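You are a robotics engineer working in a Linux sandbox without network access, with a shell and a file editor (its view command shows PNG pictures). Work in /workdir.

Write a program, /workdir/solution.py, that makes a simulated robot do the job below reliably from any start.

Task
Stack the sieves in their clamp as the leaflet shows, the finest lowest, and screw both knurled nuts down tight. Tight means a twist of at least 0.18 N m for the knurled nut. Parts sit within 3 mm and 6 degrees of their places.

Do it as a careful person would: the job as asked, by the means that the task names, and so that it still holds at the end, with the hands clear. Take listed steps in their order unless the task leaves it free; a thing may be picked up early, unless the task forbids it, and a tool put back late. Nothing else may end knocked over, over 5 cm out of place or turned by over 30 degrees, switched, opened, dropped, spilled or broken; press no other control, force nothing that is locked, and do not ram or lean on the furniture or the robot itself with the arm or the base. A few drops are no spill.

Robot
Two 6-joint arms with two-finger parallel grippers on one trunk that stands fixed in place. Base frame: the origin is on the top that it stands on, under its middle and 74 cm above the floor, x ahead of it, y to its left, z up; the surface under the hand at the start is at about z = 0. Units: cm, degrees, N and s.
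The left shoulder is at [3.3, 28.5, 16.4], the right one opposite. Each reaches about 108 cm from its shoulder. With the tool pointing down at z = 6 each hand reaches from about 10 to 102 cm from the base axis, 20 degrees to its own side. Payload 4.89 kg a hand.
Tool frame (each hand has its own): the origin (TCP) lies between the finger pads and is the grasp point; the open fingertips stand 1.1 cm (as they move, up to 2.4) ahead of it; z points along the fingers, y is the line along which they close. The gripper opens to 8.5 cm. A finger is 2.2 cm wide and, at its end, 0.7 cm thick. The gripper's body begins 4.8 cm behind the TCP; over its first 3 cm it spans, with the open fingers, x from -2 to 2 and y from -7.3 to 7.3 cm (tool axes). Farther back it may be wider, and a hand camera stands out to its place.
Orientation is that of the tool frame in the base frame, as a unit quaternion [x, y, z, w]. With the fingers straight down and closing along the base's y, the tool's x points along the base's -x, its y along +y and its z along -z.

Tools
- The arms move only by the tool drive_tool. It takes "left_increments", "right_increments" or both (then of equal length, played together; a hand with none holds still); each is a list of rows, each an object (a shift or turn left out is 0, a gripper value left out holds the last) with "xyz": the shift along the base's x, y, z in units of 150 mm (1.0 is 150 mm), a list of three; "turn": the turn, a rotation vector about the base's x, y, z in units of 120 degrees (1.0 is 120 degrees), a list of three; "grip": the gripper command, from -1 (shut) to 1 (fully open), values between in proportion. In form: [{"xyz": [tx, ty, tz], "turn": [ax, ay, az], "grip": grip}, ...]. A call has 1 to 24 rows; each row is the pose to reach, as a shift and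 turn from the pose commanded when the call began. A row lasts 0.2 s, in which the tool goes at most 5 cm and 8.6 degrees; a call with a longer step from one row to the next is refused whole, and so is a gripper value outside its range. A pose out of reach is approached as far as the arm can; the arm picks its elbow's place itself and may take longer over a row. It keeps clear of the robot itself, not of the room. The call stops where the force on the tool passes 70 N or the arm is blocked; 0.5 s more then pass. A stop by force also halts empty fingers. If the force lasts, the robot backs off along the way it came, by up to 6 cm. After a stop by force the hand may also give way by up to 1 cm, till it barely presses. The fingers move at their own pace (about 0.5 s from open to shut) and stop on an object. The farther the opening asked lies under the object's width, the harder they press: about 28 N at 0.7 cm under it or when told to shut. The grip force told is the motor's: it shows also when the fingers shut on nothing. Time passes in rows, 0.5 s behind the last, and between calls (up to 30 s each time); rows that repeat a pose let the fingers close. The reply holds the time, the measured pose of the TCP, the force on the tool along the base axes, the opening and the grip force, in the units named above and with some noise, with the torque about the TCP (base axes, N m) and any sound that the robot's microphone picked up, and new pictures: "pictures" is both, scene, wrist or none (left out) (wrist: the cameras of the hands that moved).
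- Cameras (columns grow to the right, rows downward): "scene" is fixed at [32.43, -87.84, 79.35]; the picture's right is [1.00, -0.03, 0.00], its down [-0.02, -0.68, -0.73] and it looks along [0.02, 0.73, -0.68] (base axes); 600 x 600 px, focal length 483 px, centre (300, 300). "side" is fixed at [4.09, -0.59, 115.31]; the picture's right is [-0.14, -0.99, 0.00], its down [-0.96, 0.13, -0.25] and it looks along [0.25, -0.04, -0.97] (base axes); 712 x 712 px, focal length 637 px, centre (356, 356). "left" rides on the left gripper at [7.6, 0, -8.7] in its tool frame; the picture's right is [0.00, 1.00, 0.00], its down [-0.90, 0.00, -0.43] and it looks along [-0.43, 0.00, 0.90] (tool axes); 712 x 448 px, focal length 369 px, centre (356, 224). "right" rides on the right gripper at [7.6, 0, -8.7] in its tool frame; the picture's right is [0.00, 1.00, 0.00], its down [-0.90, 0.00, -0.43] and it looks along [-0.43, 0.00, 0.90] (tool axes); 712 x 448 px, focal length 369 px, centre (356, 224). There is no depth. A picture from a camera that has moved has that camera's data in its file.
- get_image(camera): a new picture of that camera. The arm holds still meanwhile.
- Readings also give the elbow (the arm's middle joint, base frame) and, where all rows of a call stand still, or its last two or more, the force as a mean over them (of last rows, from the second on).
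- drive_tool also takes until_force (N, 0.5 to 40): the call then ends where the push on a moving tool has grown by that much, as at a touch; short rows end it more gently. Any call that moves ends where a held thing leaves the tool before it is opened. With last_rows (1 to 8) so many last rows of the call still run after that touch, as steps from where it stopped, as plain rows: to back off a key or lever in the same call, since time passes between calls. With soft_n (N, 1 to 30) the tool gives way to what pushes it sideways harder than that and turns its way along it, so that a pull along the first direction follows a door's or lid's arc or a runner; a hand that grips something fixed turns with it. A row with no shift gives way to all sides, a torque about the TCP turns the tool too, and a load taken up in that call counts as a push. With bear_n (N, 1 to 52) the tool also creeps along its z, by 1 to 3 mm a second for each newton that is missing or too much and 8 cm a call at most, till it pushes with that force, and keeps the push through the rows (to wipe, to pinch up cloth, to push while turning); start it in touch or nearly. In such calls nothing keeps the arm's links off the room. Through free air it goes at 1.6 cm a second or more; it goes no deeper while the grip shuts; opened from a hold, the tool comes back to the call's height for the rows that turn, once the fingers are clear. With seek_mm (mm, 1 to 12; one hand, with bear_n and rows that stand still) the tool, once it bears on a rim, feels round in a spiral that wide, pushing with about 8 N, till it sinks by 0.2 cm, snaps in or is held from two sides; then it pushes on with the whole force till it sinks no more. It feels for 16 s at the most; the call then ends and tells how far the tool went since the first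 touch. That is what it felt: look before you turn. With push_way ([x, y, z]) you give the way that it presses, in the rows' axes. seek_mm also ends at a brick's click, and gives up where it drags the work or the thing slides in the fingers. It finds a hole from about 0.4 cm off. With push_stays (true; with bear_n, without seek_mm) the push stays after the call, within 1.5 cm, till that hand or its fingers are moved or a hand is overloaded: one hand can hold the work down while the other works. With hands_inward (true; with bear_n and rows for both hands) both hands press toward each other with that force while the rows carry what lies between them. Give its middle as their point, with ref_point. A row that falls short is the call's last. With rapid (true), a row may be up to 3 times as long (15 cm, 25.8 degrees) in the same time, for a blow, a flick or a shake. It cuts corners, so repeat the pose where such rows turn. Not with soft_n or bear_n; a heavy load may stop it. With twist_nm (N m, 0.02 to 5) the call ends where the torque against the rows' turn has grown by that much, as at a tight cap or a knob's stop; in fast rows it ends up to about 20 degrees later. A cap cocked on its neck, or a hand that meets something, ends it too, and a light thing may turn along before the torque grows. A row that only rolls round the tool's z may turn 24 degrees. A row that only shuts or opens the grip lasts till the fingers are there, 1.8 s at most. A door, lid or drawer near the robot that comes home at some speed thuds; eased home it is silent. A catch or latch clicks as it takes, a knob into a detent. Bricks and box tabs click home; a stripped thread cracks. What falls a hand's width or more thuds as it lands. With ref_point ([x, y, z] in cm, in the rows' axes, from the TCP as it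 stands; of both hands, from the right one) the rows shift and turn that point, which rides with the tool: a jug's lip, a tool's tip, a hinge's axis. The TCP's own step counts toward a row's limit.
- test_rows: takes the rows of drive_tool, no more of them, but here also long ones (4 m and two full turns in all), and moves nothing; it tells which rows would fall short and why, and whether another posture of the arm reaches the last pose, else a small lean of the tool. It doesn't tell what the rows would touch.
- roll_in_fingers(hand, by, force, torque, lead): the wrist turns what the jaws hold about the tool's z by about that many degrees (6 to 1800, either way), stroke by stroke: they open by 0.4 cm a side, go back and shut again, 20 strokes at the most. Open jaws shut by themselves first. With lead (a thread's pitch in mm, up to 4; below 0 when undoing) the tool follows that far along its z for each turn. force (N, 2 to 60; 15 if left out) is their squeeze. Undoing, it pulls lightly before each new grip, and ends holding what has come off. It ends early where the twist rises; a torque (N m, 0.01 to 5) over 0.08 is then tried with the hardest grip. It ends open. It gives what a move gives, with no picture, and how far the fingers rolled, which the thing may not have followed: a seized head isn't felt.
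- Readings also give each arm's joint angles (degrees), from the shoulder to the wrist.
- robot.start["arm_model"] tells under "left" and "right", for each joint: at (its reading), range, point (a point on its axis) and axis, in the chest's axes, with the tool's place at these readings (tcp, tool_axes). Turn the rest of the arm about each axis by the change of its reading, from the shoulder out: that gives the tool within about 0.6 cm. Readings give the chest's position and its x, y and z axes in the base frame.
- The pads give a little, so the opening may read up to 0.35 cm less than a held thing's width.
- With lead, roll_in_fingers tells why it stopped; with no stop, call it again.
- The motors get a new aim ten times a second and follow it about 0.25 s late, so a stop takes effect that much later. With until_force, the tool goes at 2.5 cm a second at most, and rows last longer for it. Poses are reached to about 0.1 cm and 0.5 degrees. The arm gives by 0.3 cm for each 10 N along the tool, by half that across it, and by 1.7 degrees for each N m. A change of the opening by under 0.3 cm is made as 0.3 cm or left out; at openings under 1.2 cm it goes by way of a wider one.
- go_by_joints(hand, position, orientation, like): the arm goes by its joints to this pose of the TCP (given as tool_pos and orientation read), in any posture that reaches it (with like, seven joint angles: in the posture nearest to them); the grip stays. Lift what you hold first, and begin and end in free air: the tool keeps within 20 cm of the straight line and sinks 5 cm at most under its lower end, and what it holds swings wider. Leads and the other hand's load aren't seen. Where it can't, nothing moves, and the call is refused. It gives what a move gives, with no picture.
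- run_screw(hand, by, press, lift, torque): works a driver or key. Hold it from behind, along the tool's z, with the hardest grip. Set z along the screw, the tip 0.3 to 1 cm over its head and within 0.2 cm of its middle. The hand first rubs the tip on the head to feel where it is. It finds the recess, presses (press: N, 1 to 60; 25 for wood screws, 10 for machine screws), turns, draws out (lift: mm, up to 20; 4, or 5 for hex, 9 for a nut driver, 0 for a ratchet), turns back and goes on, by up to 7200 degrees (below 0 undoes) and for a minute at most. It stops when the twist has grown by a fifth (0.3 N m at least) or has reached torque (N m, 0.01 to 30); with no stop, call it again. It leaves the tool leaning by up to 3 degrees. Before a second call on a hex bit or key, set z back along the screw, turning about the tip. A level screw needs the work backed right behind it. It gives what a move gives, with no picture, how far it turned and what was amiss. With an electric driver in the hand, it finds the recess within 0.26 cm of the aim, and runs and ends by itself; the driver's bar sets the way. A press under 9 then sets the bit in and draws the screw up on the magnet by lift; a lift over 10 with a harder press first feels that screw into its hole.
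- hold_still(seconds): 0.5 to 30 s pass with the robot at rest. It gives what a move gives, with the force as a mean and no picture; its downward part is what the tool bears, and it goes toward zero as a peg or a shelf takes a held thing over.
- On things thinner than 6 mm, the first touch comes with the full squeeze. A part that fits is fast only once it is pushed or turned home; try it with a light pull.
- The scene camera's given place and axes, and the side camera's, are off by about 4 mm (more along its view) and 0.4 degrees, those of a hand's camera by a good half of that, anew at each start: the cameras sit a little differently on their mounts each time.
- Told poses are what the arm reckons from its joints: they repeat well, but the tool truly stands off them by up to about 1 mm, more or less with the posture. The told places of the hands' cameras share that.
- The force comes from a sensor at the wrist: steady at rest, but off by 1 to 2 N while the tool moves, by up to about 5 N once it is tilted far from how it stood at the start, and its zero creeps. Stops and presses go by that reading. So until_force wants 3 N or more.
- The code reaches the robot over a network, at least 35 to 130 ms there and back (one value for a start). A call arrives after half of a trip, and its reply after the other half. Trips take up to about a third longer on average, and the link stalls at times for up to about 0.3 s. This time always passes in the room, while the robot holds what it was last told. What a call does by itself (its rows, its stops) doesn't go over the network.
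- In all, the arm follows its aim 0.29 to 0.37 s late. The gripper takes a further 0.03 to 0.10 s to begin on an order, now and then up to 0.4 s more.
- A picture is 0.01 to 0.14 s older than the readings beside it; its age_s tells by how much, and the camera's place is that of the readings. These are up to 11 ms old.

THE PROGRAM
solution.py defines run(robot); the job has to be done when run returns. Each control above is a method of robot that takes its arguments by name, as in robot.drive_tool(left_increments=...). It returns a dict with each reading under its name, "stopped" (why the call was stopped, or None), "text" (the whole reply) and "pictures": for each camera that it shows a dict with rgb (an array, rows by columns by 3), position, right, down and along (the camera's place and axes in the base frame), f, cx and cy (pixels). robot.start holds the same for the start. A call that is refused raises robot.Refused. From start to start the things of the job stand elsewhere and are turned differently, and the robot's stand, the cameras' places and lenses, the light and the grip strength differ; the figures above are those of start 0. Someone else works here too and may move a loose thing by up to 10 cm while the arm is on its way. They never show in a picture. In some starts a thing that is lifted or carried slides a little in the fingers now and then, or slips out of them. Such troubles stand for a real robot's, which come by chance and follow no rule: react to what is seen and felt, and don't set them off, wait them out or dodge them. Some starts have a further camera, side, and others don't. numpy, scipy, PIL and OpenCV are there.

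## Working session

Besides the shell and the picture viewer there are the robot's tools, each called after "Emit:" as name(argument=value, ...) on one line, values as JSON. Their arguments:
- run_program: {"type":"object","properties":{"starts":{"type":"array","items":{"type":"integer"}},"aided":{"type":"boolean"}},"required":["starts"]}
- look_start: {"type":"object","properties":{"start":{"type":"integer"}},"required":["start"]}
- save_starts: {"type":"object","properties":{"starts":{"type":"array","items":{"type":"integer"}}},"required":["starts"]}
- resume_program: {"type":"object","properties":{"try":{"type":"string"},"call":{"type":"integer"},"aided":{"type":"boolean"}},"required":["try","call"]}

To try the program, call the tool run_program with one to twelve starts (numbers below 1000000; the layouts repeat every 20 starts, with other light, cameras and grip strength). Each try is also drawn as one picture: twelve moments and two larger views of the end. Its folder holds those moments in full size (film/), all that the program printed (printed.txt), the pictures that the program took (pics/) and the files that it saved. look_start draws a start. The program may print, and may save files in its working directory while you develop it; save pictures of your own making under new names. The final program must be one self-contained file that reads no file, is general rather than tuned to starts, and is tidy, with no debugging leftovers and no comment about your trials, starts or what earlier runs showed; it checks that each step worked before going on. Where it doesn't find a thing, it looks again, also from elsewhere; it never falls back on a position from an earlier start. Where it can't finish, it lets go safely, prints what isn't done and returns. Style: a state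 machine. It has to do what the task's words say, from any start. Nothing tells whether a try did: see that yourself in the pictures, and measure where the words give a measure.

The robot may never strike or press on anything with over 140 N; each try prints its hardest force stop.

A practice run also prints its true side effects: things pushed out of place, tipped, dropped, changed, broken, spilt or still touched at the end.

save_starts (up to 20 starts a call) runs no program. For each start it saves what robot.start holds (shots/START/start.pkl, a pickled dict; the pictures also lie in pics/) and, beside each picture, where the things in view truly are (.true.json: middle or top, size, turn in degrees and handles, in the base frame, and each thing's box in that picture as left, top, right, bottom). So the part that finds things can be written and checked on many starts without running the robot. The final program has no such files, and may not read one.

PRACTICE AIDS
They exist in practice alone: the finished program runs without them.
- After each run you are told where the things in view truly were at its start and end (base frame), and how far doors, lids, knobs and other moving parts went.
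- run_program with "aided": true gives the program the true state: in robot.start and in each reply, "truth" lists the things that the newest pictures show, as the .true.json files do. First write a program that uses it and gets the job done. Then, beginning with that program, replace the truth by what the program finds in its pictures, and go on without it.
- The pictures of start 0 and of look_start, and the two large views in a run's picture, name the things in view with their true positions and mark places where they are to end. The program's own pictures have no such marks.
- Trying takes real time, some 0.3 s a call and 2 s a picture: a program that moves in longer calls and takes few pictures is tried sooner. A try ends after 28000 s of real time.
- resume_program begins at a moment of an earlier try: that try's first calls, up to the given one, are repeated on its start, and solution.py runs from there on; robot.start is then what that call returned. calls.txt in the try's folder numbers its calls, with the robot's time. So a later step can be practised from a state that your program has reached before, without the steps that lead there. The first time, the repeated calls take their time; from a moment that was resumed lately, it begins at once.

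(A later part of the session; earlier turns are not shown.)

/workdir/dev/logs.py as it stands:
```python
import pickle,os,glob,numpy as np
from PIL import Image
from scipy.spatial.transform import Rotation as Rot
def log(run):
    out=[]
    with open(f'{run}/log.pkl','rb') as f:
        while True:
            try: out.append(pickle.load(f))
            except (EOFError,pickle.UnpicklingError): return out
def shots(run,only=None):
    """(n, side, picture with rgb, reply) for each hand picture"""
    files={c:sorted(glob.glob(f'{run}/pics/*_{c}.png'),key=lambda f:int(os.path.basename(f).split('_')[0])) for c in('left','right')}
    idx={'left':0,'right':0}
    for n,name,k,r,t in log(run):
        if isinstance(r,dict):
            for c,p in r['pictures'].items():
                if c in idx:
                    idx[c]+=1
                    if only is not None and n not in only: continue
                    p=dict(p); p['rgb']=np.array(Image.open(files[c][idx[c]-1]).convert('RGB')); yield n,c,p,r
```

```bash
cd /workdir; cat src/c_see.py
```

```text
# ---------------------------------------------------------------- pictures and outlines

ANY, DARK, VIVID = range(3)  # what lies on the inner side of an edge
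FAINT = 1.5  # grey levels a pixel; a weaker edge does not count


@dataclass(frozen=True)
class Camera:
    """A hand camera's place and axes in the tool frame, and the colour that the table has for it."""
    place: np.ndarray
    axes: np.ndarray
    table: np.ndarray
    matched: float = 0.0  # how well its picture of the fingers bore this out


NOMINAL = Camera(np.array([7.58, 0.0, -8.72]), Rotation.from_euler("zy", [90, -25.5], degrees=True).as_matrix(),
                 np.full(3, 150.0))


class View:
    """A hand camera's picture, placed by the tool's pose."""

    def __init__(self, picture, camera, tcp, tool, opening):
        self.rgb = np.asarray(picture["rgb"], np.float32)
        self.f, self.centre = picture["f"], np.array([picture["cx"], picture["cy"]]) - 0.5
        self.camera, self.tcp, self.tool, self.opening = camera, tcp, tool, opening
        self.eye, self.axes = tcp + tool @ camera.place, tool @ camera.axes

    def project(self, points):
        seen = (points - self.eye) @ self.axes
        return self.centre + self.f * seen[..., :2] / np.maximum(seen[..., 2:], 0.5)

    def on_level(self, pixels, z):
        """Where the rays of these pixels meet a height."""
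        rays = np.concatenate([(pixels - self.centre) / self.f, np.ones_like(pixels[..., :1])], -1) @ self.axes.T
        return self.eye + rays * (z - self.eye[2]) / np.minimum(rays[..., 2:], -0.05)

    @cached_property
    def open_to_view(self):
        """1 where the fingers hide nothing."""
        mask = np.zeros(self.rgb.shape[:2], np.float32)
        mask[3:-3, 3:-3] = 1
        y, z = self.opening / 2, tip_lead(self.opening)
        pad = [(1.2, y - 0.05, z + 0.1), (1.2, y + 0.85, z + 0.1), (1.2, y - 0.05, z - 3.9), (1.2, y + 1.7, z - 3.9)]
        links = [(1.5, y, z - 3.3), (1.5, y + 1.8, z - 3.0), (1.6, y + 4.2, z - 4.5), (1.6, y, z - 6), (1.6, y + 4.2, z - 6)]
        for corners, side in itertools.product((pad, links), (1, -1)):
            box = np.array([(sx * x, side * y, z) for x, y, z in corners for sx in (1, -1)])
            hull = cv2.convexHull(self.project(self.tcp + box @ self.tool.T).astype(np.float32))
            cv2.fillConvexPoly(mask, np.round(hull).astype(np.int32), 0)
        return mask

    def table_colour(self):
        """The commonest bright colour in the part of the table that the robot works on."""
        rows, columns = np.mgrid[4:self.rgb.shape[0]:6, 4:self.rgb.shape[1]:6]
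        spots = self.on_level(np.stack([columns, rows], -1).astype(float), 0)
        inside = (self.open_to_view[rows, columns] > 0) & (abs(spots[..., 0] - 28) < 18) & (abs(spots[..., 1]) < 58)
        colours = self.rgb[rows, columns][inside] + 1
        warmth = colours[:, 0] / colours[:, 2]
        return np.median(colours[(warmth >= np.quantile(warmth, 0.4)) & (warmth <= np.quantile(warmth, 0.8))], 0)

    @cached_property
    def balanced(self):
        """The picture in units of the table's colour."""
        image = cv2.GaussianBlur(self.rgb, (0, 0), 0.7) / self.camera.table.astype(np.float32)
        coarse = image[::6, ::6].reshape(-1, 3)
        table = coarse[(np.ptp(coarse, axis=1) < 0.06 * coarse.mean(1)) & (coarse.mean(1) > 0.5)]
        return image / np.float32(np.median(table) if len(table) > 200 else 1)

    @cached_property
    def chroma(self):
        """Two colour coordinates; the table's are zero."""
        r, g, b = cv2.split(self.balanced)
        return np.dstack([r - g, (r + g - 2 * b) / 3**0.5])

    @cached_property
    def tint(self):
        """The chroma in a form that shade does not change."""
        return self.chroma / (self.balanced.sum(-1, keepdims=True) + 0.15)

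    def hiding(self, *bodies):
        """The view's mask with the convex hulls of further sets of points blanked."""
        mask = self.open_to_view.copy()
        for points in bodies:
            hull = cv2.convexHull(np.clip(self.project(points), -9999, 9999).astype(np.float32))
            cv2.fillConvexPoly(mask, np.round(hull).astype(np.int32), 0)
        return mask

    @cached_property
    def slopes(self):
        """Gradients by column and by row of brightness, vividness and the two tints."""
        layers = np.dstack([150 * self.balanced.mean(-1), 160 * norm(self.chroma), 250 * self.tint])
        return [cv2.Sobel(layers, cv2.CV_32F, *order, scale=1 / 8) for order in ((1, 0), (0, 1))]

    def edge_strength(self, pixels, normals, inside):
        """How strong an edge of the given kind is at each pixel, across its outward normal."""
        across = sum(sample(slope, pixels) * normals[..., i, None] for i, slope in enumerate(self.slopes))
        either = norm(across[..., [0, 2, 3]])
        return np.maximum(np.choose(inside, [either, across[..., 0], -across[..., 1]]), 0)


def sample(image, pixels):
    flat = pixels.reshape(-1, 1, 2).astype(np.float32)
    values = np.concatenate([cv2.remap(image, flat[i:i + 30000], None, cv2.INTER_LINEAR) for i in range(0, len(flat), 30000)])
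    return values.reshape(pixels.shape[:-1] + image.shape[2:])


def edges(points, tangents, inside):
    """Edge points as rows of place, direction (anticlockwise round what they bound) and kind."""
    points = np.asarray(points, float).reshape(-1, 3)
    return np.column_stack([points, np.broadcast_to(tangents, points.shape), np.full(len(points), inside)])


def line(a, b, count, inside=ANY):
    return edges(np.linspace(a, b, count), np.subtract(b, a) / norm(np.subtract(b, a)), inside)


def arc(radius, z, eye=None, near=True, inside=ANY, centre=(0, 0), count=48, hollow=False):
    """A level circle; given the eye, only its part that faces the eye, or only the rest."""
    angles = np.arange(count) * 360 / count
    points = at_height(centre, z) + radius * unit(angles)
    keep = np.ones(count, bool) if eye is None else (dot(eye - points, unit(angles)) > 0) == near
    return edges(points, unit(angles + (-90 if hollow else 90)), inside)[keep]


def flanks(radius, low, high, eye, count, inside=ANY, centre=(0, 0)):
    """The two straight sides of an upright cylinder."""
    towards = (eye - at_height(centre, 0))[:2]
    if norm(towards) < 1.3 * radius:
        return np.zeros((0, 7))
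    half = np.degrees(np.arccos(radius / norm(towards)))
    left, right = (at_height(centre, 0) + radius * unit(bearing(towards) + s * half) for s in (1, -1))
    return np.vstack([line(left + low * UP, left + high * UP, count, inside),
                      line(right + high * UP, right + low * UP, count, inside)])


def can(radius, low, high, eye, inside=ANY, centre=(0, 0), count=48):
    """The silhouette of an upright cylinder."""
    return np.vstack([arc(radius, high, eye, False, inside, centre, count), arc(radius, low, eye, True, inside, centre, count)])


def posed(shape, origin, axes=np.eye(3)):
    """An outline with its own frame put at this place."""
    def outline(eye):
        rows = shape((eye - origin) @ axes)
        return np.column_stack([origin + rows[:, :3] @ axes.T, rows[:, 3:6] @ axes.T, rows[:, 6]])

    return outline


def rectangle(half, z, count):
    corners = [np.array([sx * half[0], sy * half[1], z]) for sx, sy in ((1, 1), (-1, 1), (-1, -1), (1, -1))]
    return np.vstack([line(a + 0.06 * (b - a), b + 0.06 * (a - b), max(4, int(count * norm(b - a) / 4 / sum(half))))
                      for a, b in zip(corners, corners[1:] + corners[:1])])


@dataclass
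class Fit:
    """Where a body stands, and the share of its outline that was in view and that was found there."""
    origin: np.ndarray
    axes: np.ndarray
    in_view: float = 0.0
    found: float = 0.0

    @property
    def angle(self):
        return bearing(self.axes[:, 0])

    @property
    def lean(self):
        return np.degrees(np.arccos(min(self.axes[2, 2], 1.0)))


def level_axes(angle):
    return np.stack([unit(angle), unit(angle + 90.0), UP], -1)


def leaned(axes, about_x, about_y):
    return axes @ Rotation.from_rotvec([about_x, about_y, 0], degrees=True).as_matrix()


def projected(view, outline, origin, axes):
    points = origin[..., None, :] + outline[:, :3] @ np.swapaxes(axes, -1, -2)
    pixels = view.project(points)
    along = view.project(points + 0.02 * outline[:, 3:6] @ np.swapaxes(axes, -1, -2)) - pixels
    along /= norm(along)[..., None] + 1e-9
    return points, pixels, np.stack([-along[..., 1], along[..., 0]], -1)


def best_shift(view, shape, origin, axes, shifts, turns=(0.0,), mask=None):
    """The shift and level turn at which an outline lies best on the picture's edges."""
    outline = shape((view.eye - origin) @ axes)
    mask = view.open_to_view if mask is None else mask
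    best = (-1.0, origin, axes)
    for turn, batch in itertools.product(turns, np.array_split(shifts, len(shifts) // 300 + 1)):
        turned = level_axes(turn) @ axes
        _, pixels, normals = projected(view, outline, origin + batch, turned)
        strength = view.edge_strength(pixels, normals, outline[:, 6].astype(int))
        shown = sample(mask, pixels)
        score = (shown * strength / (strength + 6)).sum(1) / (shown.sum(1) + 0.25 * len(outline))
        if score.max() > best[0]:
            best = (score.max(), origin + batch[score.argmax()], turned)
    return best[1:]


def refine(view, shape, origin, axes, spread, reaches=(4, 3, 2, 1.5), mask=None):
    """Fit an outline to the picture's edges; spread holds how far each shift and turn (body axes) is in doubt."""
    mask = view.open_to_view if mask is None else mask
    scale = np.array(spread, float) * [1, 1, 1, *[np.pi / 180] * 3]
    moved = np.zeros(6)
    for reach in reaches:
        outline = shape((view.eye - origin) @ axes)
        points, pixels, normals = projected(view, outline, origin, axes)
        steps = np.arange(-reach - 1, reach + 1.01, 0.25)
        profile = view.edge_strength(pixels[:, None] + steps[:, None] * normals[:, None], normals[:, None],
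                                     outline[:, 6:].astype(int))
        profile = cv2.GaussianBlur(profile.astype(np.float32), (9, 1), 1.8, borderType=cv2.BORDER_REPLICATE)
        peaks = (profile[:, 1:-1] >= profile[:, :-2]) & (profile[:, 1:-1] > profile[:, 2:])
        rated = peaks * np.sqrt(profile[:, 1:-1]) * np.exp(-0.5 * (steps[1:-1] / reach) ** 2)
        offset, strength = steps[1:-1][rated.argmax(1)], (peaks * profile[:, 1:-1])[np.arange(len(rated)), rated.argmax(1)]
        shown = sample(mask, pixels) > 0.99
        motions = [np.broadcast_to(a, points.shape) for a in axes.T] + [np.cross(a, points - origin) for a in axes.T]
        jacobian = np.stack([dot(view.project(points + 1e-3 * m) - pixels, normals) * 1e3 for m in motions], 1) * scale
        step = np.zeros(6)
        for _ in range(5):
            weight = shown * strength / (strength + 4) / (1 + ((offset - jacobian @ step) / (0.35 * reach)) ** 2) ** 2
            step = np.linalg.solve(jacobian.T * weight @ jacobian + np.eye(6), jacobian.T @ (weight * offset) - moved)
        moved += step
        origin = origin + axes @ (step * scale)[:3]
        axes = axes @ Rotation.from_rotvec((step * scale)[3:]).as_matrix()
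    on_edge = (abs(offset - jacobian @ step) < 0.6 + 0.02 * view.f / norm(view.eye - origin)) & (strength > FAINT)
    return Fit(origin, axes, shown.mean(), (shown & on_edge).sum() / max(shown.sum(), 1))


def fit_place(view, outline, guess, reach, step, reaches, mask):
    """Fit a round outline whose height is known."""
    start = best_shift(view, outline, guess, np.eye(3), grid(reach, step), mask=mask)
    return refine(view, outline, *start, (0.2, 0.2, 0, 0, 0, 0), reaches, mask)


def fit_height(view, outline, guess, axes):
    """Fit an outline that can only have gone down or a little up."""
    start = best_shift(view, outline, guess, axes, np.arange(-1.0, 0.6, 0.04)[:, None] * UP)
    return refine(view, outline, *start, (0.03, 0.03, 0.3, 0, 0, 0), (2, 1.5))


FINGER_EDGES = (  # of the open finger on the picture's left, in the tool frame
    ((-1.07, -4.27, -2.4), (-1.07, -4.27, 0.2), 14, DARK), ((-0.57, -4.245, 1.0), (0.63, -4.245, 1.0), 10, DARK),
    ((1.13, -4.36, 0.7), (1.13, -4.84, 0.71), 8, DARK), ((0.73, -5.61, -1.19), (0.73, -5.62, -2.19), 10, DARK),
    ((1.38, -5.53, -3.67), (1.38, -5.98, -3.83), 8, DARK), ((1.13, -4.42, -2.5), (1.13, -4.42, 0.4), 12, ANY),
    ((1.13, -4.9, -2.67), (1.13, -4.55, -2.69), 6, ANY))


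def fingers_outline(eye):
    """Both open fingers, measured from the camera's nominal place."""
    place, flip = NOMINAL.place, np.array([1, -1, 1])
    return np.vstack([line(a - place, b - place, count, inside) for a, b, count, inside in FINGER_EDGES]
                     + [line(b * flip - place, a * flip - place, count, inside) for a, b, count, inside in FINGER_EDGES])


def fitted_camera(picture, table):
    """The camera's mount as the open fingers in its picture show it."""
    view = View(picture, NOMINAL, np.zeros(3), np.eye(3), OPEN)
    frame = np.pad(np.ones(np.array(view.rgb.shape[:2]) - 6, np.float32), 3)
    shifts = grid(0.8, 0.1)[:, None] + np.arange(-0.6, 0.7, 0.2)[:, None] * UP
    origin, axes = best_shift(view, fingers_outline, NOMINAL.place, np.eye(3), shifts.reshape(-1, 3), mask=frame)
    fit = refine(view, fingers_outline, origin, axes, (0.5, 0.5, 0.5, 0.25, 0.25, 0.25), (5, 3, 2, 1.5), frame)
    return Camera(NOMINAL.place + (NOMINAL.place - fit.origin) @ fit.axes, fit.axes.T @ NOMINAL.axes, table, fit.found)


def grid(reach, step):
    """Level shifts up to a reach, the shortest first."""
    line_up = np.arange(-round(reach / step), round(reach / step) + 1) * step
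    shifts = np.array([(x, y, 0.0) for x in line_up for y in line_up])
    return shifts[np.argsort(norm(shifts), kind="stable")][:(norm(shifts) <= reach + step / 2).sum()]


def sieve_outline(eye):
    return np.vstack([can(CUP.radius, SPIGOT, CUP.height, eye, VIVID, count=72),
                      arc(BORE, CUP.height, 9 * eye, True, VIVID, count=72, hollow=True)])


def sieve_rim_outline(eye):
    """What shows of a sieve in the stack."""
    return np.vstack([arc(CUP.radius, CUP.height, eye, False, VIVID, count=72),
                      flanks(CUP.radius, SPIGOT + 0.2, CUP.height - 0.2, eye, 8, VIVID),
                      arc(BORE, CUP.height, 9 * eye, True, VIVID, count=96, hollow=True)])


def pan_outline(eye):
    """From afar only the rim shows, as one bright line; from close by the wall's foot does too."""
    if norm(eye) > 28:
        return np.vstack([arc(CUP.radius, CUP.height, count=60), arc(BORE, CUP.height, inside=DARK, count=60)])
    return np.vstack([arc(CUP.radius, CUP.height, count=60), arc(BORE, CUP.height, count=60),
                      arc(CUP.radius, 0.75, eye, True, count=60), arc(BORE, 0.71, eye, False, count=40)])


def pan_rim_outline(eye):
    """What shows of the pan in the ring: its silhouette and the gleam on its near edge."""
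    return np.vstack([can(CUP.radius, SPIGOT, CUP.height, eye, count=60), arc(2.71, CUP.height, 0.6 * eye, True, DARK, count=60)])


def lid_outline(eye):
    return np.vstack([can(CUP.radius, SPIGOT, LID_TOP, eye), can(KNOB, LID_TOP, SHAPES["lid"].height, eye, DARK)])


def washer_outline(eye):
    shape = SHAPES["washer"]
    return np.vstack([can(shape.radius, 0.1, shape.height, eye, DARK), arc(HOLE, shape.height, eye * 99, count=16)])


def nut_outline(eye):
    shape = SHAPES["nut"]
    return np.vstack([can(shape.radius, COLLAR, shape.height, eye, VIVID), arc(HOLE - 0.03, shape.height, count=16)])


def bar_outline(eye):
    """The top face; a hole counts for more, the more squarely it is seen."""
    shape = SHAPES["bar"]
    holes = [arc(HOLE + 0.02, shape.height, centre=(x, 0), count=int(40 * (eye[2] / norm(eye - (x, 0, 0))) ** 2) + 4) for x in (SPAN, -SPAN)]
    return np.vstack([rectangle((BAR_HALF, shape.radius), shape.height, 70), *holes])


OUTLINES = {**{name: sieve_outline for name in SIEVES}, "pan": pan_outline, "lid": lid_outline,
            "washer": washer_outline, "nut": nut_outline, "bar": bar_outline}


def tumbled_outline(walls, eye):
    """A round part from any side: the edges of its walls, less those that it hides itself."""
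    rows = np.vstack([arc(radius, z, count=int(6 + 14 * radius)) for radius, *ends in walls for z in ends]
                     + [flanks(radius, low, high, eye, int(2 + 3 * (high - low))) for radius, low, high in walls if low < high])
    rays = eye - rows[:, :3]
    sight = rows[:, None, :3] + np.arange(0.1, 6, 0.14)[:, None] * (rays / norm(rays)[:, None])[:, None]
    r, z = norm(sight[..., :2]), sight[..., 2]
    solid = sum((r < radius - 0.02 * np.sign(b - a)) * (np.sign(z - a) - np.sign(z - b)) for radius, a, b in walls)
    return rows[(solid <= 0).all(1)]


def depth_below(shape, up):
    """How far a part with its axis this way reaches under its origin."""
    return max((radius * norm(up[:2]) - z * up[2] for radius, *ends in shape.walls for z in ends), default=0.0)


def resting(shape, spot, up):
    """The origin of a part that rests on a spot with its axis this way."""
    return at_height(spot - up * shape.height / 2, spot[2] + depth_below(shape, up))


def ring_outline(eye):
    return np.vstack([can(RING, BASE_TOP, RING_TOP, eye, DARK, count=72),
                      arc(BORE, RING_TOP, eye, True, DARK, hollow=True), arc(BORE, BASE_TOP, eye, False, DARK, hollow=True)])


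def stud_outline(eye, x):
    return np.vstack([arc(STUD, STUD_TOP - 0.1, eye, False, centre=(x, 0), count=24),
                      flanks(STUD, SHOULDER + 0.3, STUD_TOP - 0.2, eye, 10, centre=(x, 0))])


def tip_outline(eye):
    """The end face of a stud, darker than the thread under it."""
    return np.vstack([arc(STUD + 0.015, 0, eye, True, DARK, count=28), arc(STUD + 0.015, 0, eye, False, count=20)])


def clamp_outline(eye, stack_top=0.0, barred=False):
    """The clamp without what the stack and the bar hide of it."""
    parts = [ring_outline(eye), rectangle(BASE_HALF, BASE_TOP, 90)]
    for x in (SPAN, -SPAN):
        parts += [flanks(POST, BASE_TOP + 1, SHOULDER - 0.3, eye, 14, centre=(x, 0))] + [stud_outline(eye, x)] * (not barred)
    outline, bar = np.vstack(parts), SHAPES["bar"]
    screens = FAR_AWAY + [prism((0, 0), stack_top, CUP.radius, bottom=RING_TOP)] * (stack_top > RING_TOP)
    screens += [prism((0, 0), SHOULDER + bar.height, half=(BAR_HALF, bar.radius), bottom=SHOULDER)] * barred
    sight = np.linspace(outline[:, :3], eye, 60, axis=1)[:, 1:]
    outline = outline[prism_gap(np.pad(sight, ((0, 0), (0, 0), (0, 1))), screens) > 0.05]
    return np.vstack([outline] + [rectangle((BAR_HALF, bar.radius), SHOULDER + bar.height, 70)] * barred)


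def tipped(lean):
    """The clamp's origin and axes, tipped over a long edge toward its y, in the frame in which it stood."""
    axes, edge = leaned(np.eye(3), -lean, 0), np.array([0, BASE_HALF[1], BASE_TOP * (lean > 90)])
    return np.array([0, edge[1] + edge[2], 0]) - axes @ edge, axes


def fallen_posts(heights):
    """Points of a fallen clamp's posts, in the frame in which it stood."""
    origin, axes = tipped(LYING)
    return origin + np.array([(x, 0, z) for x in (SPAN, -SPAN) for z in heights]) @ axes.T


def fallen_outline(eye):
    """A fallen clamp in the frame in which it stood: its posts, and the face of its base that shows best."""
    def own(eye):
        side = posed(lambda _: rectangle((BASE_HALF[0], 0.76), 0, 50), np.array([0, -BASE_HALF[1], 1.04]), leaned(np.eye(3), 90, 0))
        posts = [flanks(radius, low, high, eye, count, centre=(x, 0)) for x in (SPAN, -SPAN)
                 for radius, low, high, count in ((POST, 5, SHOULDER - 0.3, 18), (STUD, SHOULDER + 0.3, STUD_TOP - 0.2, 5))]
        return np.vstack([rectangle(BASE_HALF, BASE_TOP, 40) if eye[2] > 14 else side(eye), *posts])

    return posed(own, *tipped(LYING))(eye)
```

```bash
cd /workdir; cat src/b_kin.py; cat dev/x5.py; grep -c DRAG runs/031_*/trace.txt; grep -h DRAG runs/031_*/trace.txt | head -20; grep -h " drag" runs/031_*/trace.txt | head
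```

```text
# ---------------------------------------------------------------- the robot's shape

MIRROR = {"right": 1.0, "left": -1.0}
ROOT = np.array([6.0, -42.0, 16.4])  # of the right arm; the left one mirrors it
UPPER_ARM, FOREARM, WRIST_SIDE, WRIST_AHEAD, HAND_LENGTH = 42.5, 39.2, 13.4, 10.0, 24.2
JOINT_LOW = np.array([-165.0, -90.0, 15.0, -60.0, 25.0, -168.0])
JOINT_HIGH = np.array([165.0, 105.0, 156.0, 265.0, 155.0, 168.0])
OPEN = 8.5


def pose(point, heading, tilt=0.0):
    return np.array([*point, heading, tilt], float)


def raised(p, dz):
    return p + np.array([0, 0, dz, 0, 0])


def backed(p, distance=6.0):
    return pose(p[:3] - distance * tool_axes(p)[:, 2], *p[3:])


def tool_axes(p):
    """Rotation matrix (or matrices) of hand poses."""
    ahead, side = unit(p[..., 3]), unit(p[..., 3] + 90)
    t = np.radians(p[..., 4])[..., None]
    return np.stack([-ahead * np.cos(t) - UP * np.sin(t), side, ahead * np.sin(t) - UP * np.cos(t)], -1)


def tip_lead(opening):
    """How far the fingertips stand ahead of the TCP."""
    sine = 0.643 - (OPEN - opening) / 11.4
    return 1.1 + 5.7 * (np.sqrt(1 - sine**2) - 0.766)


def hand_balls(opening):
    """The hand as balls (x, y, z, radius) in the tool frame."""
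    dy, dz = (opening - OPEN) / 2, tip_lead(opening) - 1.1
    finger = [(0.7, 4.65, 0.7, 0.42, 1), (0.65, 4.7, -0.3, 0.52, 1), (0.55, 4.9, -1.5, 0.75, 1),
              (0.5, 5.3, -2.9, 1.1, 1), (0.5, 6.7, -4.0, 0.9, 1), (0.4, 6.6, -6.2, 0.95, 0.6),
              (0.5, 6.2, -8.5, 1.0, 0.3), (1.1, 3.6, -5.0, 1.0, 0.7)]
    balls = [(sx * x, sy * (y + dy * share), z + dz * share, r)
             for x, y, z, r, share in finger for sx in (1, -1) for sy in (1, -1)]
    balls += [(0, 1.8, -7.0, 2.2), (0, -1.8, -7.0, 2.2), (8.1, 0, -9.8, 3.1), (5.0, 0, -11.5, 1.9)]
    balls += [(0, 0, z, 4.2) for z in (-10.5, -14, -17.5, -21, -24.2, -27)]
    return np.array(balls)


def arm_chain(side, poses):
    """Inverse kinematics, elbow up: joint angles, the balls of the inner arm and of the outer arm."""
    flip = np.array([1.0, MIRROR[side], 1.0])
    axes = tool_axes(poses)
    x_axis, z_axis = axes[..., 0] * flip, axes[..., 2] * flip
    wrist = poses[:, :3] * flip - HAND_LENGTH * z_axis - ROOT
    with np.errstate(invalid="ignore"):
        pan = bearing(wrist) - np.degrees(np.arcsin(WRIST_SIDE / norm(wrist[:, :2])))
        out, inward = unit(pan), unit(pan + 90)
        dip = np.arctan2(-dot(z_axis, out), -z_axis[:, 2])
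        ahead = out * np.cos(dip)[:, None] - UP * np.sin(dip)[:, None]
        knuckle = wrist - WRIST_AHEAD * ahead
        r, h = dot(knuckle, out), knuckle[:, 2]
        bend = np.arccos((r**2 + h**2 - UPPER_ARM**2 - FOREARM**2) / (2 * UPPER_ARM * FOREARM))
    lean = np.arctan2(r, h) - np.arctan2(FOREARM * np.sin(bend), UPPER_ARM + FOREARM * np.cos(bend))
    roll = np.arctan2(dot(np.cross(-ahead, x_axis), z_axis), dot(-ahead, x_axis))
    joints = np.column_stack([pan, np.degrees(np.column_stack(
        [lean, bend, lean + bend - dip, np.arccos(dot(z_axis, inward)), roll]))])
    elbow = UPPER_ARM * (out * np.sin(lean)[:, None] + UP * np.cos(lean)[:, None])
    fore_end = knuckle - 12.7 * inward
    inner = [(inward * d, 6.3) for d in (0, 5, 10, 15.8)]
    inner += [(13.8 * inward + elbow * s, 5.5) for s in np.linspace(0.15, 1, 7)]
    outer = [(elbow + inward * d, 6.0) for d in (1, 8, 14)]
    outer += [(elbow + (fore_end - elbow) * s, 5.9) for s in np.linspace(0.14, 1.04, 8)]
    outer += [(knuckle - inward * d, 4.2) for d in (14.5, 9, 4.5, 0)] + [(wrist - 5 * ahead, 4.1)]

    def balls(parts):
        return np.stack([np.column_stack([(c + ROOT) * flip, np.full(len(c), r)]) for c, r in parts], 1)

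    return joints, balls(inner), balls(outer)


def carried(balls, poses):
    """Balls of the tool frame at each of the poses."""
    centres = poses[:, None, :3] + np.einsum("nij,kj->nki", tool_axes(poses), balls[:, :3])
    return np.concatenate([centres, np.broadcast_to(balls[:, 3:], centres.shape[:2] + (1,))], -1)


def ball_gap(a, b):
    return (norm(a[:, :, None, :3] - b[:, None, :, :3]) - a[:, :, None, 3] - b[:, None, :, 3]).min((1, 2))


def prism(centre, top, radius=0.0, half=(0.0, 0.0), angle=0.0, bottom=-1.0):
    """An upright obstacle whose ground plan is a rounded rectangle."""
    return [centre[0], centre[1], np.cos(np.radians(angle)), np.sin(np.radians(angle)), *half, radius, bottom, top]


def prism_gap(balls, prisms):
    x, y, c, s, hx, hy, radius, bottom, top = np.array(prisms, float).T
    dx, dy, z = balls[..., 0, None] - x, balls[..., 1, None] - y, balls[..., 2, None]
    level = np.hypot(np.maximum(abs(dx * c + dy * s) - hx, 0), np.maximum(abs(dy * c - dx * s) - hy, 0)) - radius
    upright = np.maximum(bottom - z, z - top)
    gap = np.hypot(np.maximum(level, 0), np.maximum(upright, 0)) + np.minimum(np.maximum(level, upright), 0)
    return (gap - balls[..., 3, None]).min((-1, -2))


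def arm_foot(side):
    centre = ROOT * [1, MIRROR[side], 1]
    return [prism(centre, 24, 6.2), prism(centre, 2.5, 7.7)]


FAR_AWAY = [prism((1000, 0), 0)]
WALL = [prism((86, 0), 200, half=(10, 200))]  # behind the table
CAMERA_STAND = [prism((0, 0), 8, 5.2), prism((-2, 0), 12, half=(10, 3), bottom=7),
                prism((-3, 0), 40, 1.8, (3, 0)), prism((-12, 0), 120, 2.0, (7, 0), bottom=40)]


def clearance(side, poses, tool, prisms, other_arm, margin):
    """The room to spare round the arm at each pose; far below zero where the pose is out of reach."""
    joints, inner, outer = arm_chain(side, poses)
    hand, wrist = carried(tool, poses), outer[:, -5:]
    gap = np.minimum.reduce([
        prism_gap(hand, prisms) - margin,
        prism_gap(outer, prisms) - margin - 0.6,
        prism_gap(inner, prisms) - 0.9,
        prism_gap(hand, arm_foot(side)) - 2.9,
        prism_gap(wrist, arm_foot(side)) - 1.6,
        prism_gap(outer, arm_foot(side)),
        ball_gap(np.concatenate([hand, wrist], 1), inner) - 2.0,
        ball_gap(hand[:, tool[:, 2] > -13], outer[:, :-2]),
        ball_gap(np.concatenate([hand[:, tool[:, 3] > 2], outer], 1), other_arm[None]) - 3.5,
        (hand[..., 2] - hand[..., 3]).min(1) + 1.5,
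    ])
    return np.where(((joints > JOINT_LOW) & (joints < JOINT_HIGH)).all(1), gap, -99.0)


def sampled(way, stride=4.5, turn=7.5):
    """The poses along straight legs through the waypoints, the first left out."""
    poses = []
    for a, b in zip(way, way[1:]):
        n = int(np.ceil(max(norm(b[:3] - a[:3]) / stride, norm(b[3:] - a[3:]) / turn, 1e-6)))
        poses += [a + (b - a) * (i + 1) / n for i in range(n)]
    return np.array(poses)



# ---- experiment: let parts fall on the way up, then recover
_X=dict(left=0,broken=False,skipped=0,drops=0,lost=0,rng=None,story=[])
Scene.to_do=lambda s:STEPS[len(s.placed)+_X['skipped']:]
def _key(n):
    for k in SHAPES:
        if k in n.split() and n!='sieve clamp': return k
class _Next(Exception): pass
_carry=Job.carry
def _drop(self):
    move,arm,rng=self.move,self.move.arm,_X['rng']
    if _X['left']>0:
        self.settle_heading(); start=arm.pose(); way=self.free_way(arm,self.over_seat(ENTRY))
        if way:
            poses=sampled(unwound([start,*way]))
            c=[k for k,p in enumerate(poses) if p[2]>17 and norm(p[:2]-start[:2])<10 and norm(p[:2]-self.scene.clamp.origin[:2])>7]
            if c:
                k=int(rng.choice(c)); poses=poses[:k+3][:22]
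                for _ in range(6):
                    t=poses.copy(); t[:,4]+=rng.uniform(-1,1)*np.minimum(np.arange(1,len(t)+1)*4.0,20)
                    if (clearance(arm.side,t,hand_balls(OPEN),self.scene.for_travel(arm),arm.other.body(),1.0)>0).all(): poses=t; break
                rows=arm.rows(poses)
                for r in rows[arm.side+'_increments'][max(k-1,0):]: r['grip']=grip_value(move.part.shape.opening)
                self.link.call('drive_tool',**rows,pictures='none')
                _X['left']-=1; _X['drops']+=1; self.states=self.surveys=0
                _R[0].note('DROP',move.part.kind,poses[k]); _X['story'].append('|')
                raise Setback('dropped')
        _X['left']=0
    if _X['broken']:
        self.set_aside(); raise _Next
    return _carry(self)
Job.carry=_drop
def _x5(self):
    R=_R[0]; sc=self.scene
    _X['rng']=np.random.default_rng(int(abs(self.link.readings['left_tool_pos'][0])*100)+_SEED)
    state=self.wake
    try:
      while sc.to_do():
        kind,n=sc.to_do()[0],len(sc.to_do()); _X['left']=_DROPS; _X['story']=[]; self.states=self.surveys=0
        while len(sc.to_do())==n:
            self.states+=1
            try:
                if self.states>=60: raise Stuck('too many')
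                nm=getattr(state,'__name__','seek')
                state=state()
            except Setback as e:
                if str(e)!='dropped': _X['story'].append('SB:'+str(e)[:40]); 
                state=self.recover
            except (_Next,Stuck) as e:
                if isinstance(e,Stuck):
                    T=[]
                    for cam in ('scene','side'):
                        try: T+=self.link.robot._r.get_image(camera=cam).get('truth',[])
                        except Exception: pass
                    T={(tuple(t['centre']),t['tilt']) for t in T if _key(t['name'])==kind}
                    _X['lost']+=1; R.note('LOST',kind,e,T); print('LOST',kind,'call',R._n,str(e)[:12],T,' '.join(_X['story'])[-150:])
                    for a in self.arms.values():
                        if a.load: a.let_go()
                    self.move=None; self.planner.blocked.clear()
                _X['broken']=True; _X['skipped']+=1; state=self.wake if isinstance(e,Stuck) else self.approach
            else:
                if nm=='seek':
                    p=[p for p in sc.loose if p.kind==kind and p.tumbled]
                    _X['story'].append('%.0f'%np.degrees(np.arccos(p[0].up[2])) if p else 'u' if kind in [p.kind for p in sc.loose] else '?')
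                elif nm=='drag': _X['story'].append('DRAG')
        R.note('STORY',kind,' '.join(_X['story']))
    finally: print('drops',_X['drops'],'lost',_X['lost'])
Job.run=_x5
runs/031_start0/trace.txt:0
runs/031_start10/trace.txt:0
runs/031_start11/trace.txt:0
runs/031_start12/trace.txt:1
runs/031_start16/trace.txt:0
runs/031_start18/trace.txt:0
runs/031_start2/trace.txt:0
runs/031_start3/trace.txt:0
runs/031_start4/trace.txt:0
runs/031_start7/trace.txt:4
runs/031_start8/trace.txt:0
runs/031_start9/trace.txt:1
[786 1341s] DRAG lid 
[989 1774s] DRAG washer 
[1015 1831s] DRAG washer 
[1042 1888s] DRAG washer 
[1069 1946s] DRAG washer 
[738 1280s] DRAG bar 
```

```bash
cd /workdir; cat dev/harness.py; cat dev/env.py; for s in 0 2 3 4 7 8 9 10 11 12 16 18; do echo "== $s"; grep -E "STORY|LOST" runs/031_start$s/trace.txt | cut -c1-170 | grep -vE "STORY [a-z]+ \| [0-9u]+( [0-9u]+){0,3} \| [0-9u]+( [0-9u]+){0,3} *$" ; done
```

```text
# ================= development harness (not part of the final program)
import pickle as _pickle, time as _time, traceback as _tb
np.set_printoptions(precision=2,suppress=True,linewidth=200)
_R=[None]
class _Recorder:
    def __init__(s, robot, limit):
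        s._r=robot; s._t0=_time.time(); s._limit=limit; s._hard=0; s._t=0
        s.Refused=robot.Refused; s.start=robot.start; s._n=0
        s._f=open('log.pkl','wb'); s._dump('start',{},robot.start); s._g=open('trace.txt','w'); s._s=open('states.pkl','wb')
    def _dump(s,name,k,r):
        if isinstance(r,dict):
            r=dict(r); r['pictures']={c:{a:b for a,b in p.items() if a!='rgb'} for c,p in (r.get('pictures') or {}).items()}
        _pickle.dump((s._n,name,k,r,_time.time()-s._t0),s._f); s._f.flush()
    def note(s,*a):
        print(f'[{s._n} {s._t:.0f}s]',*a,file=s._g,flush=True)
    def __getattr__(s,name):
        f=getattr(s._r,name)
        def call(**k):
            if _time.time()-s._t0>s._limit or s._hard>5: raise SystemExit('guard')
            s._n+=1
            try: r=f(**k)
            except s._r.Refused as e:
                s._dump(name,k,'REFUSED '+str(e)); s.note('REFUSED',e); raise
            s._dump(name,k,r); s._t=r.get('time_s',s._t)
            if 'until_force' in k: s._stop=r.get('stopped')
            if r.get('stopped') and 'as much as was asked' not in r['stopped']: s.note('   stop:',r['stopped'][:90])
            if name=='test_rows' and 'short' in r['text']: s.note('   test:',r['text'][:150])
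            if r.get('stopped') and 'limit' in r['stopped']: s._hard+=1
            return r
        return call
def _plain(o):
    if isinstance(o,Arm): return dict(side=o.side,load=_plain(o.load),camera=_plain(o.camera))
    if isinstance(o,(list,tuple)): return [_plain(x) for x in o]
    if isinstance(o,(Part,Hold,Move,Fit,Scene,Camera)): return {k:_plain(v) for k,v in vars(o).items()}
    return o
def _trace(name):
    f=getattr(Job,name)
    def g(self,*a):
        R=_R[0]; m=self.move
        R.note(name.upper(),(self.scene.to_do() or ['-'])[0], '' if m is None or name not in('grasp','grasp_tumbled') else f'{m.arm.side} pick {m.pick} place {m.place} {m.heading} part {m.part.origin} {m.part.angle}')
        _pickle.dump((R._n,name,_plain(self.scene),_plain(m),{k:_plain(a) for k,a in self.arms.items()}),R._s); R._s.flush()
        try: return f(self,*a)
        except Setback as e: R.note('SETBACK',e); raise
    setattr(Job,name,g)
if _QUICK:
    def _noscrew(self):
        self.move.arm.let_go(); self.move.taken=False; self.scene.placed.append(('nut',self.move.place)); self.move.arm.rise(CLEAR); return self.approach
    Job.screw=_noscrew
for _n in _STATES:
    if hasattr(Job,_n): _trace(_n)
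def _spy(cls,name,show):
    f=getattr(cls,name,None)
    if f is None: return
    def g(self,*a,**k):
        r=f(self,*a,**k)
        try: _R[0].note('   '+name,show(self,r,*a))
        except Exception as e: _R[0].note('   '+name,'spy failed',e)
        return r
    setattr(cls,name,g)
def _f(f): return None if f is None else f'{f.origin} a{f.angle:.1f} lean{f.lean:.1f} v{f.in_view:.2f} f{f.found:.2f}'
_spy(Scene,'refit_clamp',lambda s,r,*a:f'{r:.2f} {_f(s.clamp)}')
_spy(Scene,'stud_tip',lambda s,r,v,x,*a:f'{x} {r[0]-s.seat("bar",x,STUD_TOP) if r else None}')
_spy(Scene,'rim',lambda s,r,*a:f'{(r-s.seat("pan",0,r[2]))[:2]}')
_spy(Scene,'part_at_seat',lambda s,r,v,k,x:None if r is None else f'{k} {r.origin-s.seat(k,x)} lean{r.lean:.1f} f{r.found:.2f}')
_spy(Scene,'take_stock',lambda s,r,*a:f'missing {s.missing()} '+' '.join(f'{p.kind}:{p.merit:.2f}' for p in s.loose))
_spy(Hold,'measure',lambda s,r,v:f'{s.offset} tilt {s.tilt:.1f} a {s.angle}')
_spy(Job,'underside',lambda s,r,*a:f'{s.move.part.kind} {r-SEATS[s.move.part.kind]:.2f} at {s.move.arm.pose()} stop {bool(_R[0]._stop)}')
_fh=fit_height
def fit_height(v,o,g,a):
    r=_fh(v,o,g,a)
    if o is nut_outline: _R[0].note('   nut z %.2f f%.2f'%(r.origin[2],r.found))
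    return r
_spy(Part,'lay',lambda s,r,f:f'{s.kind} {_f(f)} -> {s.origin} up {s.up} tumbled {s.tumbled}')
_spy(Scene,'strays',lambda s,r,*a:f'{[x[:2] for x in r]}')
_fc=fitted_camera
def fitted_camera(*a):
    r=_fc(*a); _R[0].note('   camera',r.place,'%.2f'%r.matched); return r
_run=run
def run(robot):
    rec=_R[0]=_Recorder(robot,_LIMIT)
    try: _run(rec)
    except SystemExit as e: print('EXIT',e)
    except Exception: print(_tb.format_exc()[-900:])
    import resource; print('%d MB'%(resource.getrusage(resource.RUSAGE_SELF).ru_maxrss/1024),end=' ')
    print('real %d s, sim %d s, %d calls'%(_time.time()-rec._t0,rec._t,rec._n))
import sys,os,glob,time; sys.path[:0]=['/workdir','/workdir/dev']
from logs import *; from mont import mont; from truth import truth,start
for _f in sorted(glob.glob('/workdir/src/*.py')): exec(compile(open(_f).read(),_f,'exec'))
np.set_printoptions(precision=2,suppress=True,linewidth=170)
def mkview(c,p,r,mount=None):
    return View(p,mount or NOMINAL,np.array(r[c+'_tool_pos']),Rotation.from_quat(r[c+'_orientation']).as_matrix(),r[c+'_grip_width'])
def key(n):
    if n=='sieve clamp': return 'clamp'
    for k in SHAPES:
        if k in n.split(): return k
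def draw(view,items,box=None,zoom=3):
    im=view.rgb.astype(np.uint8); x0,y0,x1,y1=box or (0,0,712,448); x0=max(0,int(x0));y0=max(0,int(y0))
    im=cv2.resize(im[y0:int(y1),x0:int(x1)],None,fx=zoom,fy=zoom,interpolation=cv2.INTER_CUBIC)
    for shape,f in items:
        o=shape((view.eye-f.origin)@f.axes); _,px,n=projected(view,o,f.origin,f.axes)
        for q,k in zip(px,o[:,6]): cv2.circle(im,tuple(np.round((q+0.5-[x0,y0])*zoom-0.5).astype(int).tolist()),1,[(255,0,0),(0,255,255),(255,0,255),(0,255,0)][int(k)],-1)
    return im
DATA=sorted(glob.glob('/workdir/runs/00[78]_*'))
def dataset():
    """per run: list of (n,side,view,truth things)"""
    for run in DATA:
        S=list(shots(run)); M={}
        for c in('left','right'):
            n,cc,p,r=[x for x in S if x[1]==c and x[3][c+'_tool_pos'][0]<40 and x[0]>0][0]; M[c]=fitted_camera(p,mkview(c,p,r).table_colour())
        yield run,[(n,c,mkview(c,p,r,M[c]),r['truth']) for n,c,p,r in S if n>0]
def origin_of(t): return at_height(t['centre'],t['foot_top_z'][0])


def states(run):
    out=[]
    with open(f'{run}/states.pkl','rb') as f:
        while True:
            try: out.append(pickle.load(f))
            except (EOFError,pickle.UnpicklingError): return out
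def _part(d): return Part(**{k:v for k,v in d.items() if k in Part.__dataclass_fields__})
def restore(run,n,name=None):
    """the job as it stood at the last state that began at or before call n"""
    S=[s for s in states(run) if s[0]<=n and name in (None,s[1])][-1]; L={x[0]:x[3] for x in log(run)}
    class R: start=[L[i] for i in range(S[0]+1) if isinstance(L[i],dict) and 'time_s' in L[i]][-1]
    job=Job(R); sc=job.scene
    for k,v in S[2].items(): setattr(sc,k,v)
    sc.clamp=Fit(**sc.clamp) if sc.clamp else None; sc.loose=[_part(d) for d in sc.loose]; sc.placed=[tuple(p) for p in sc.placed]
    for side,d in S[4].items():
        a=job.arms[side]; a.camera=Camera(**d['camera'])
        if d['load']: a.load=Hold(**{**d['load'],'part':_part(d['load']['part'])})
    if S[3]:
        m=dict(S[3]); m['arm']=job.arms[m['arm']['side']]; m['part']=m['arm'].load.part if m['arm'].load else next((p for p in sc.loose if norm(p.origin-m['part']['origin'])<1e-6),_part(m['part'])); job.move=Move(**m)
    return job
def view_at(run,n,job=None):
    (k,c,p,r),=list(shots(run,[n]))[:1]
    job=job or restore(run,n)
    return mkview(c,p,r,job.arms[c].camera)
def true_scene(s):
    T=truth(s); sc=Scene(); cl=[t for t in T if t['name']=='sieve clamp'][0]
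    sc.clamp=Fit(at_height(cl['centre'],0),level_axes(float(cl['yaw'])))
    sc.loose=[Part(key(t['name']),at_height(t['centre'],0),float(t['yaw']) if key(t['name'])=='bar' else t['yaw']-90. if key(t['name']) in SIEVES else None,1.0) for t in T if key(t['name']) not in (None,'clamp')]
    lf=[t for t in T if t['name']=='leaflet'][0]; a=lf['yaw']+90.; foot=at_height(lf['centre'],0)-unit(a)*LEAFLET_DEPTH/2
    steps=(0, 0.6, 1.2, 1.9, 2.6, 3.3, 4, 5, 6.5, 9, 12, 15.3)
    sc.leaflet=[prism(foot+unit(a)*(p+LEAFLET_DEPTH)/2,0.8+1.73*q,0,((LEAFLET_DEPTH-p)/2,LEAFLET_HALF+0.7),a) for p,q in zip(steps,steps[1:])]
    return sc
== 0
[818 1418s] STORY bar | ? | ?
== 2
[113 219s] STORY pan | u | SB:the pan slipped out of the fingers 32 u
[864 1537s] LOST bar no bar stands in view and within reach {((42.8, -2.9, 1.3), 90)}
[864 1537s] STORY bar | ? | ? ? ? ? ?
== 3
[172 297s] STORY purple SB:the right arm was stopped in row 3 (righ u | u | u SB:the right arm was stopped in row 3 (righ u
[483 887s] STORY green | 180 SB:the right arm was stopped in row 3 (righ 180 u | u u
[683 1250s] STORY red 
[837 1508s] LOST bar no bar stands in view and within reach {((40.9, 5.1, 1.3), 90)}
[837 1508s] STORY bar | ? | ? ?
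[991 1752s] STORY washer | 90
[1026 1808s] STORY nut | u
== 4
[807 1399s] STORY bar | ? | ?
== 7
[860 1568s] STORY bar | ? | ?
== 8
[501 874s] STORY yellow u | 180 u | u
[769 1310s] STORY bar | ? | ?
[941 1599s] STORY washer u | u | u
== 9
[754 1314s] LOST bar no bar stands in view and within reach {((43.8, 14.5, 1.3), 90)}
[754 1314s] STORY bar | ? ? ? ?
== 10
== 11
[829 1463s] STORY bar | ? | ?
[1163 1902s] LOST nut too many {((61.0, -19.0, 0.8), 180), ((38.6, -13.9, 0.8), 0)}
[1163 1902s] STORY nut | SB:the right arm has no free way SB:the right hand fell short of its pose SB:the right hand fell short of its pose SB:the right hand fell short o
[1223 1959s] LOST nut too many {((61.0, -19.0, 0.8), 180), ((38.6, -13.9, 0.8), 0)}
[1223 1959s] STORY nut SB:the right hand fell short of its pose SB:the right hand fell short of its pose SB:the right hand fell short of its pose SB:the right hand fell s
== 12
[190 320s] STORY blue | u
[890 1539s] STORY lid | ? 141 180 u | 91 u
[966 1649s] STORY bar | ? | ?
== 16
[799 1403s] STORY bar | ? | ?
[1045 1777s] STORY nut | u | SB:the right arm was stopped in row 12 (rig
== 18
[85 159s] STORY pan | SB:the pan slipped out of the fingers u | u
[621 1117s] STORY red u | u | 180 u
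[808 1398s] LOST bar no bar stands in view and within reach {((40.0, 5.4, 1.3), 90)}
[808 1398s] STORY bar | ? | ? ? ? ? ?
```

```bash
cd /workdir; for s in 11 12; do echo "== $s"; awk '/STORY lid/{f=1} f{print} /STORY bar/{exit}' runs/031_start$s/trace.txt | cut -c1-170 | tail -42; done
```

```text
== 11
[757 1353s] STORY lid | u | u
[757 1353s] APPROACH bar 
[757 1353s] HOVER bar 
[759 1357s] GRASP bar left pick [ 45.28  21.66   2.69 -81.63   0.  ] place 0.0 -106.80423256759045 part [45.28 21.66  0.  ] -81.63275423684341
[766 1368s] DROP bar [ 42.49  18.72  29.21 -85.52 -16.19]
[766 1368s] RECOVER bar 
[768 1370s] SEEK bar 
[768 1370s] APPROACH bar 
[768 1370s] SURVEY bar 
[778 1384s]    take_stock missing [] washer:2.29 washer:2.20 nut:1.97 bar:1.13 nut:0.95
[778 1384s] APPROACH bar 
[778 1384s] HOVER bar 
[782 1391s] GRASP bar left pick [ 44.52  22.36   2.69 -76.96   0.  ] place 0.0 -106.80423256759045 part [44.52 22.36  0.  ] -76.96192005001164
[789 1402s] DROP bar [ 41.82  19.3   29.29 -81.33   5.13]
[789 1402s] RECOVER bar 
[791 1404s] SEEK bar 
[791 1404s] APPROACH bar 
[791 1404s] SURVEY bar 
[801 1418s]    take_stock missing [] washer:2.32 washer:2.23 nut:1.95 bar:1.13 nut:0.99
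[801 1418s] APPROACH bar 
[801 1418s] HOVER bar 
[805 1426s] GRASP bar left pick [ 43.06  22.4    2.69 -88.61   0.  ] place 0.0 -106.80423256759045 part [43.06 22.4   0.  ] -88.6106749211252
[810 1434s] CARRY bar 
[812 1437s]    measure [0.02 0.01 2.7 ] tilt -0.0 a 0.0
[812 1437s]    refit_clamp 0.05 [26.03  1.02  0.  ] a-106.3 lean0.1 v0.39 f0.79
[812 1437s] FIT_BAR bar 
[814 1439s]    measure [ 0.01 -0.01  2.7 ] tilt -0.0 a 0.0
[814 1439s]    stud_tip 7.0 [-0.04  0.05  0.  ]
[816 1441s]    measure [ 0.01 -0.01  2.7 ] tilt -0.0 a 0.0
[816 1441s]    stud_tip 7.0 [-0.16  0.08  0.  ]
[818 1443s]    measure [ 0.01 -0.01  2.7 ] tilt -0.0 a 0.0
[818 1443s]    stud_tip -7.0 [ 0.05 -0.01  0.  ]
[820 1444s]    measure [ 0.01 -0.01  2.7 ] tilt -0.0 a 0.0
[820 1444s]    stud_tip -7.0 [-0.01  0.02  0.  ]
[824 1453s]    measure [ 0.04 -0.    2.7 ] tilt -0.0 a 0.0
[824 1453s]    underside bar 2.87 at [  25.96    1.05   25.95 -106.83    0.16] stop False
[826 1459s]    measure [ 0.06 -0.01  2.7 ] tilt -0.0 a 0.0
[826 1459s]    underside bar 0.01 at [  25.95    1.03   23.09 -106.83   -0.14] stop True
[826 1459s] RELEASE bar 
[827 1460s] INSPECT bar 
[828 1462s]    part_at_seat bar [-0.02  0.03 -0.01] lean0.9 f0.78
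[829 1463s] STORY bar | ? | ?
== 12
[890 1539s] HOVER bar 
[894 1546s] GRASP bar left pick [ 42.08  19.25   2.69 -84.8    0.  ] place 0.0 -89.15806847282228 part [42.08 19.25  0.  ] -84.80030847584747
[901 1556s] DROP bar [ 39.36  16.1   29.22 -85.33  -9.55]
[901 1556s] RECOVER bar 
[903 1558s] SEEK bar 
[903 1558s] APPROACH bar 
[903 1558s] SURVEY bar 
[913 1571s]    take_stock missing [] washer:2.45 nut:2.10 washer:1.91 nut:1.55 bar:1.14
[913 1571s] APPROACH bar 
[913 1571s] HOVER bar 
[917 1579s] GRASP bar left pick [ 41.92  19.92   2.69 -84.5    0.  ] place 0.0 -89.15806847282228 part [41.92 19.92  0.  ] -84.49992758012583
[924 1588s] DROP bar [ 41.92  19.89  29.31 -84.73  12.46]
[924 1588s] RECOVER bar 
[926 1590s] SEEK bar 
[926 1590s] APPROACH bar 
[926 1590s] SURVEY bar 
[936 1604s]    take_stock missing [] washer:2.34 nut:2.11 washer:1.89 nut:1.55 bar:1.09
[936 1604s] APPROACH bar 
[936 1604s] HOVER bar 
[940 1612s] GRASP bar left pick [ 42.06  19.43   2.69 -85.71   0.  ] place 0.0 -89.15806847282228 part [42.06 19.43  0.  ] -85.71173332070516
[945 1619s] CARRY bar 
[947 1622s]    measure [-0.07 -0.01  2.67] tilt 0.2 a 0.0
[947 1622s]    refit_clamp 0.11 [25.89  0.08  0.  ] a-90.0 lean0.1 v0.38 f0.78
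[947 1622s] FIT_BAR bar 
[949 1624s]    measure [-0.07 -0.02  2.67] tilt 0.2 a 0.0
[949 1624s]    stud_tip 7.0 [0.26 0.05 0.  ]
[951 1625s]    measure [-0.08 -0.02  2.67] tilt 0.2 a 0.0
[951 1625s]    stud_tip 7.0 [0.16 0.07 0.  ]
[953 1627s]    measure [-0.08 -0.01  2.67] tilt 0.2 a 0.0
[953 1627s]    stud_tip -7.0 [0.06 0.07 0.  ]
[955 1629s]    measure [-0.08 -0.01  2.67] tilt 0.2 a 0.0
[955 1629s]    stud_tip -7.0 [-0.04  0.05  0.  ]
[959 1637s]    measure [-0.06 -0.02  2.67] tilt 0.2 a 0.0
[959 1637s]    underside bar 2.88 at [ 26.03   0.26  25.95 -89.35   0.16] stop False
[961 1639s]    measure [-0.05 -0.02  2.67] tilt 0.2 a 0.0
[961 1639s]    underside bar 2.83 at [ 26.05   0.26  25.9  -89.35   0.16] stop True
[963 1645s]    measure [-0.05 -0.02  2.67] tilt 0.2 a 0.0
[963 1645s]    underside bar 0.00 at [ 26.05   0.24  23.06 -89.35   0.08] stop True
[963 1645s] RELEASE bar 
[964 1646s] INSPECT bar 
[965 1648s]    part_at_seat bar [0.14 0.12 0.08] lean0.6 f0.71
[966 1649s] STORY bar | ? | ?
```

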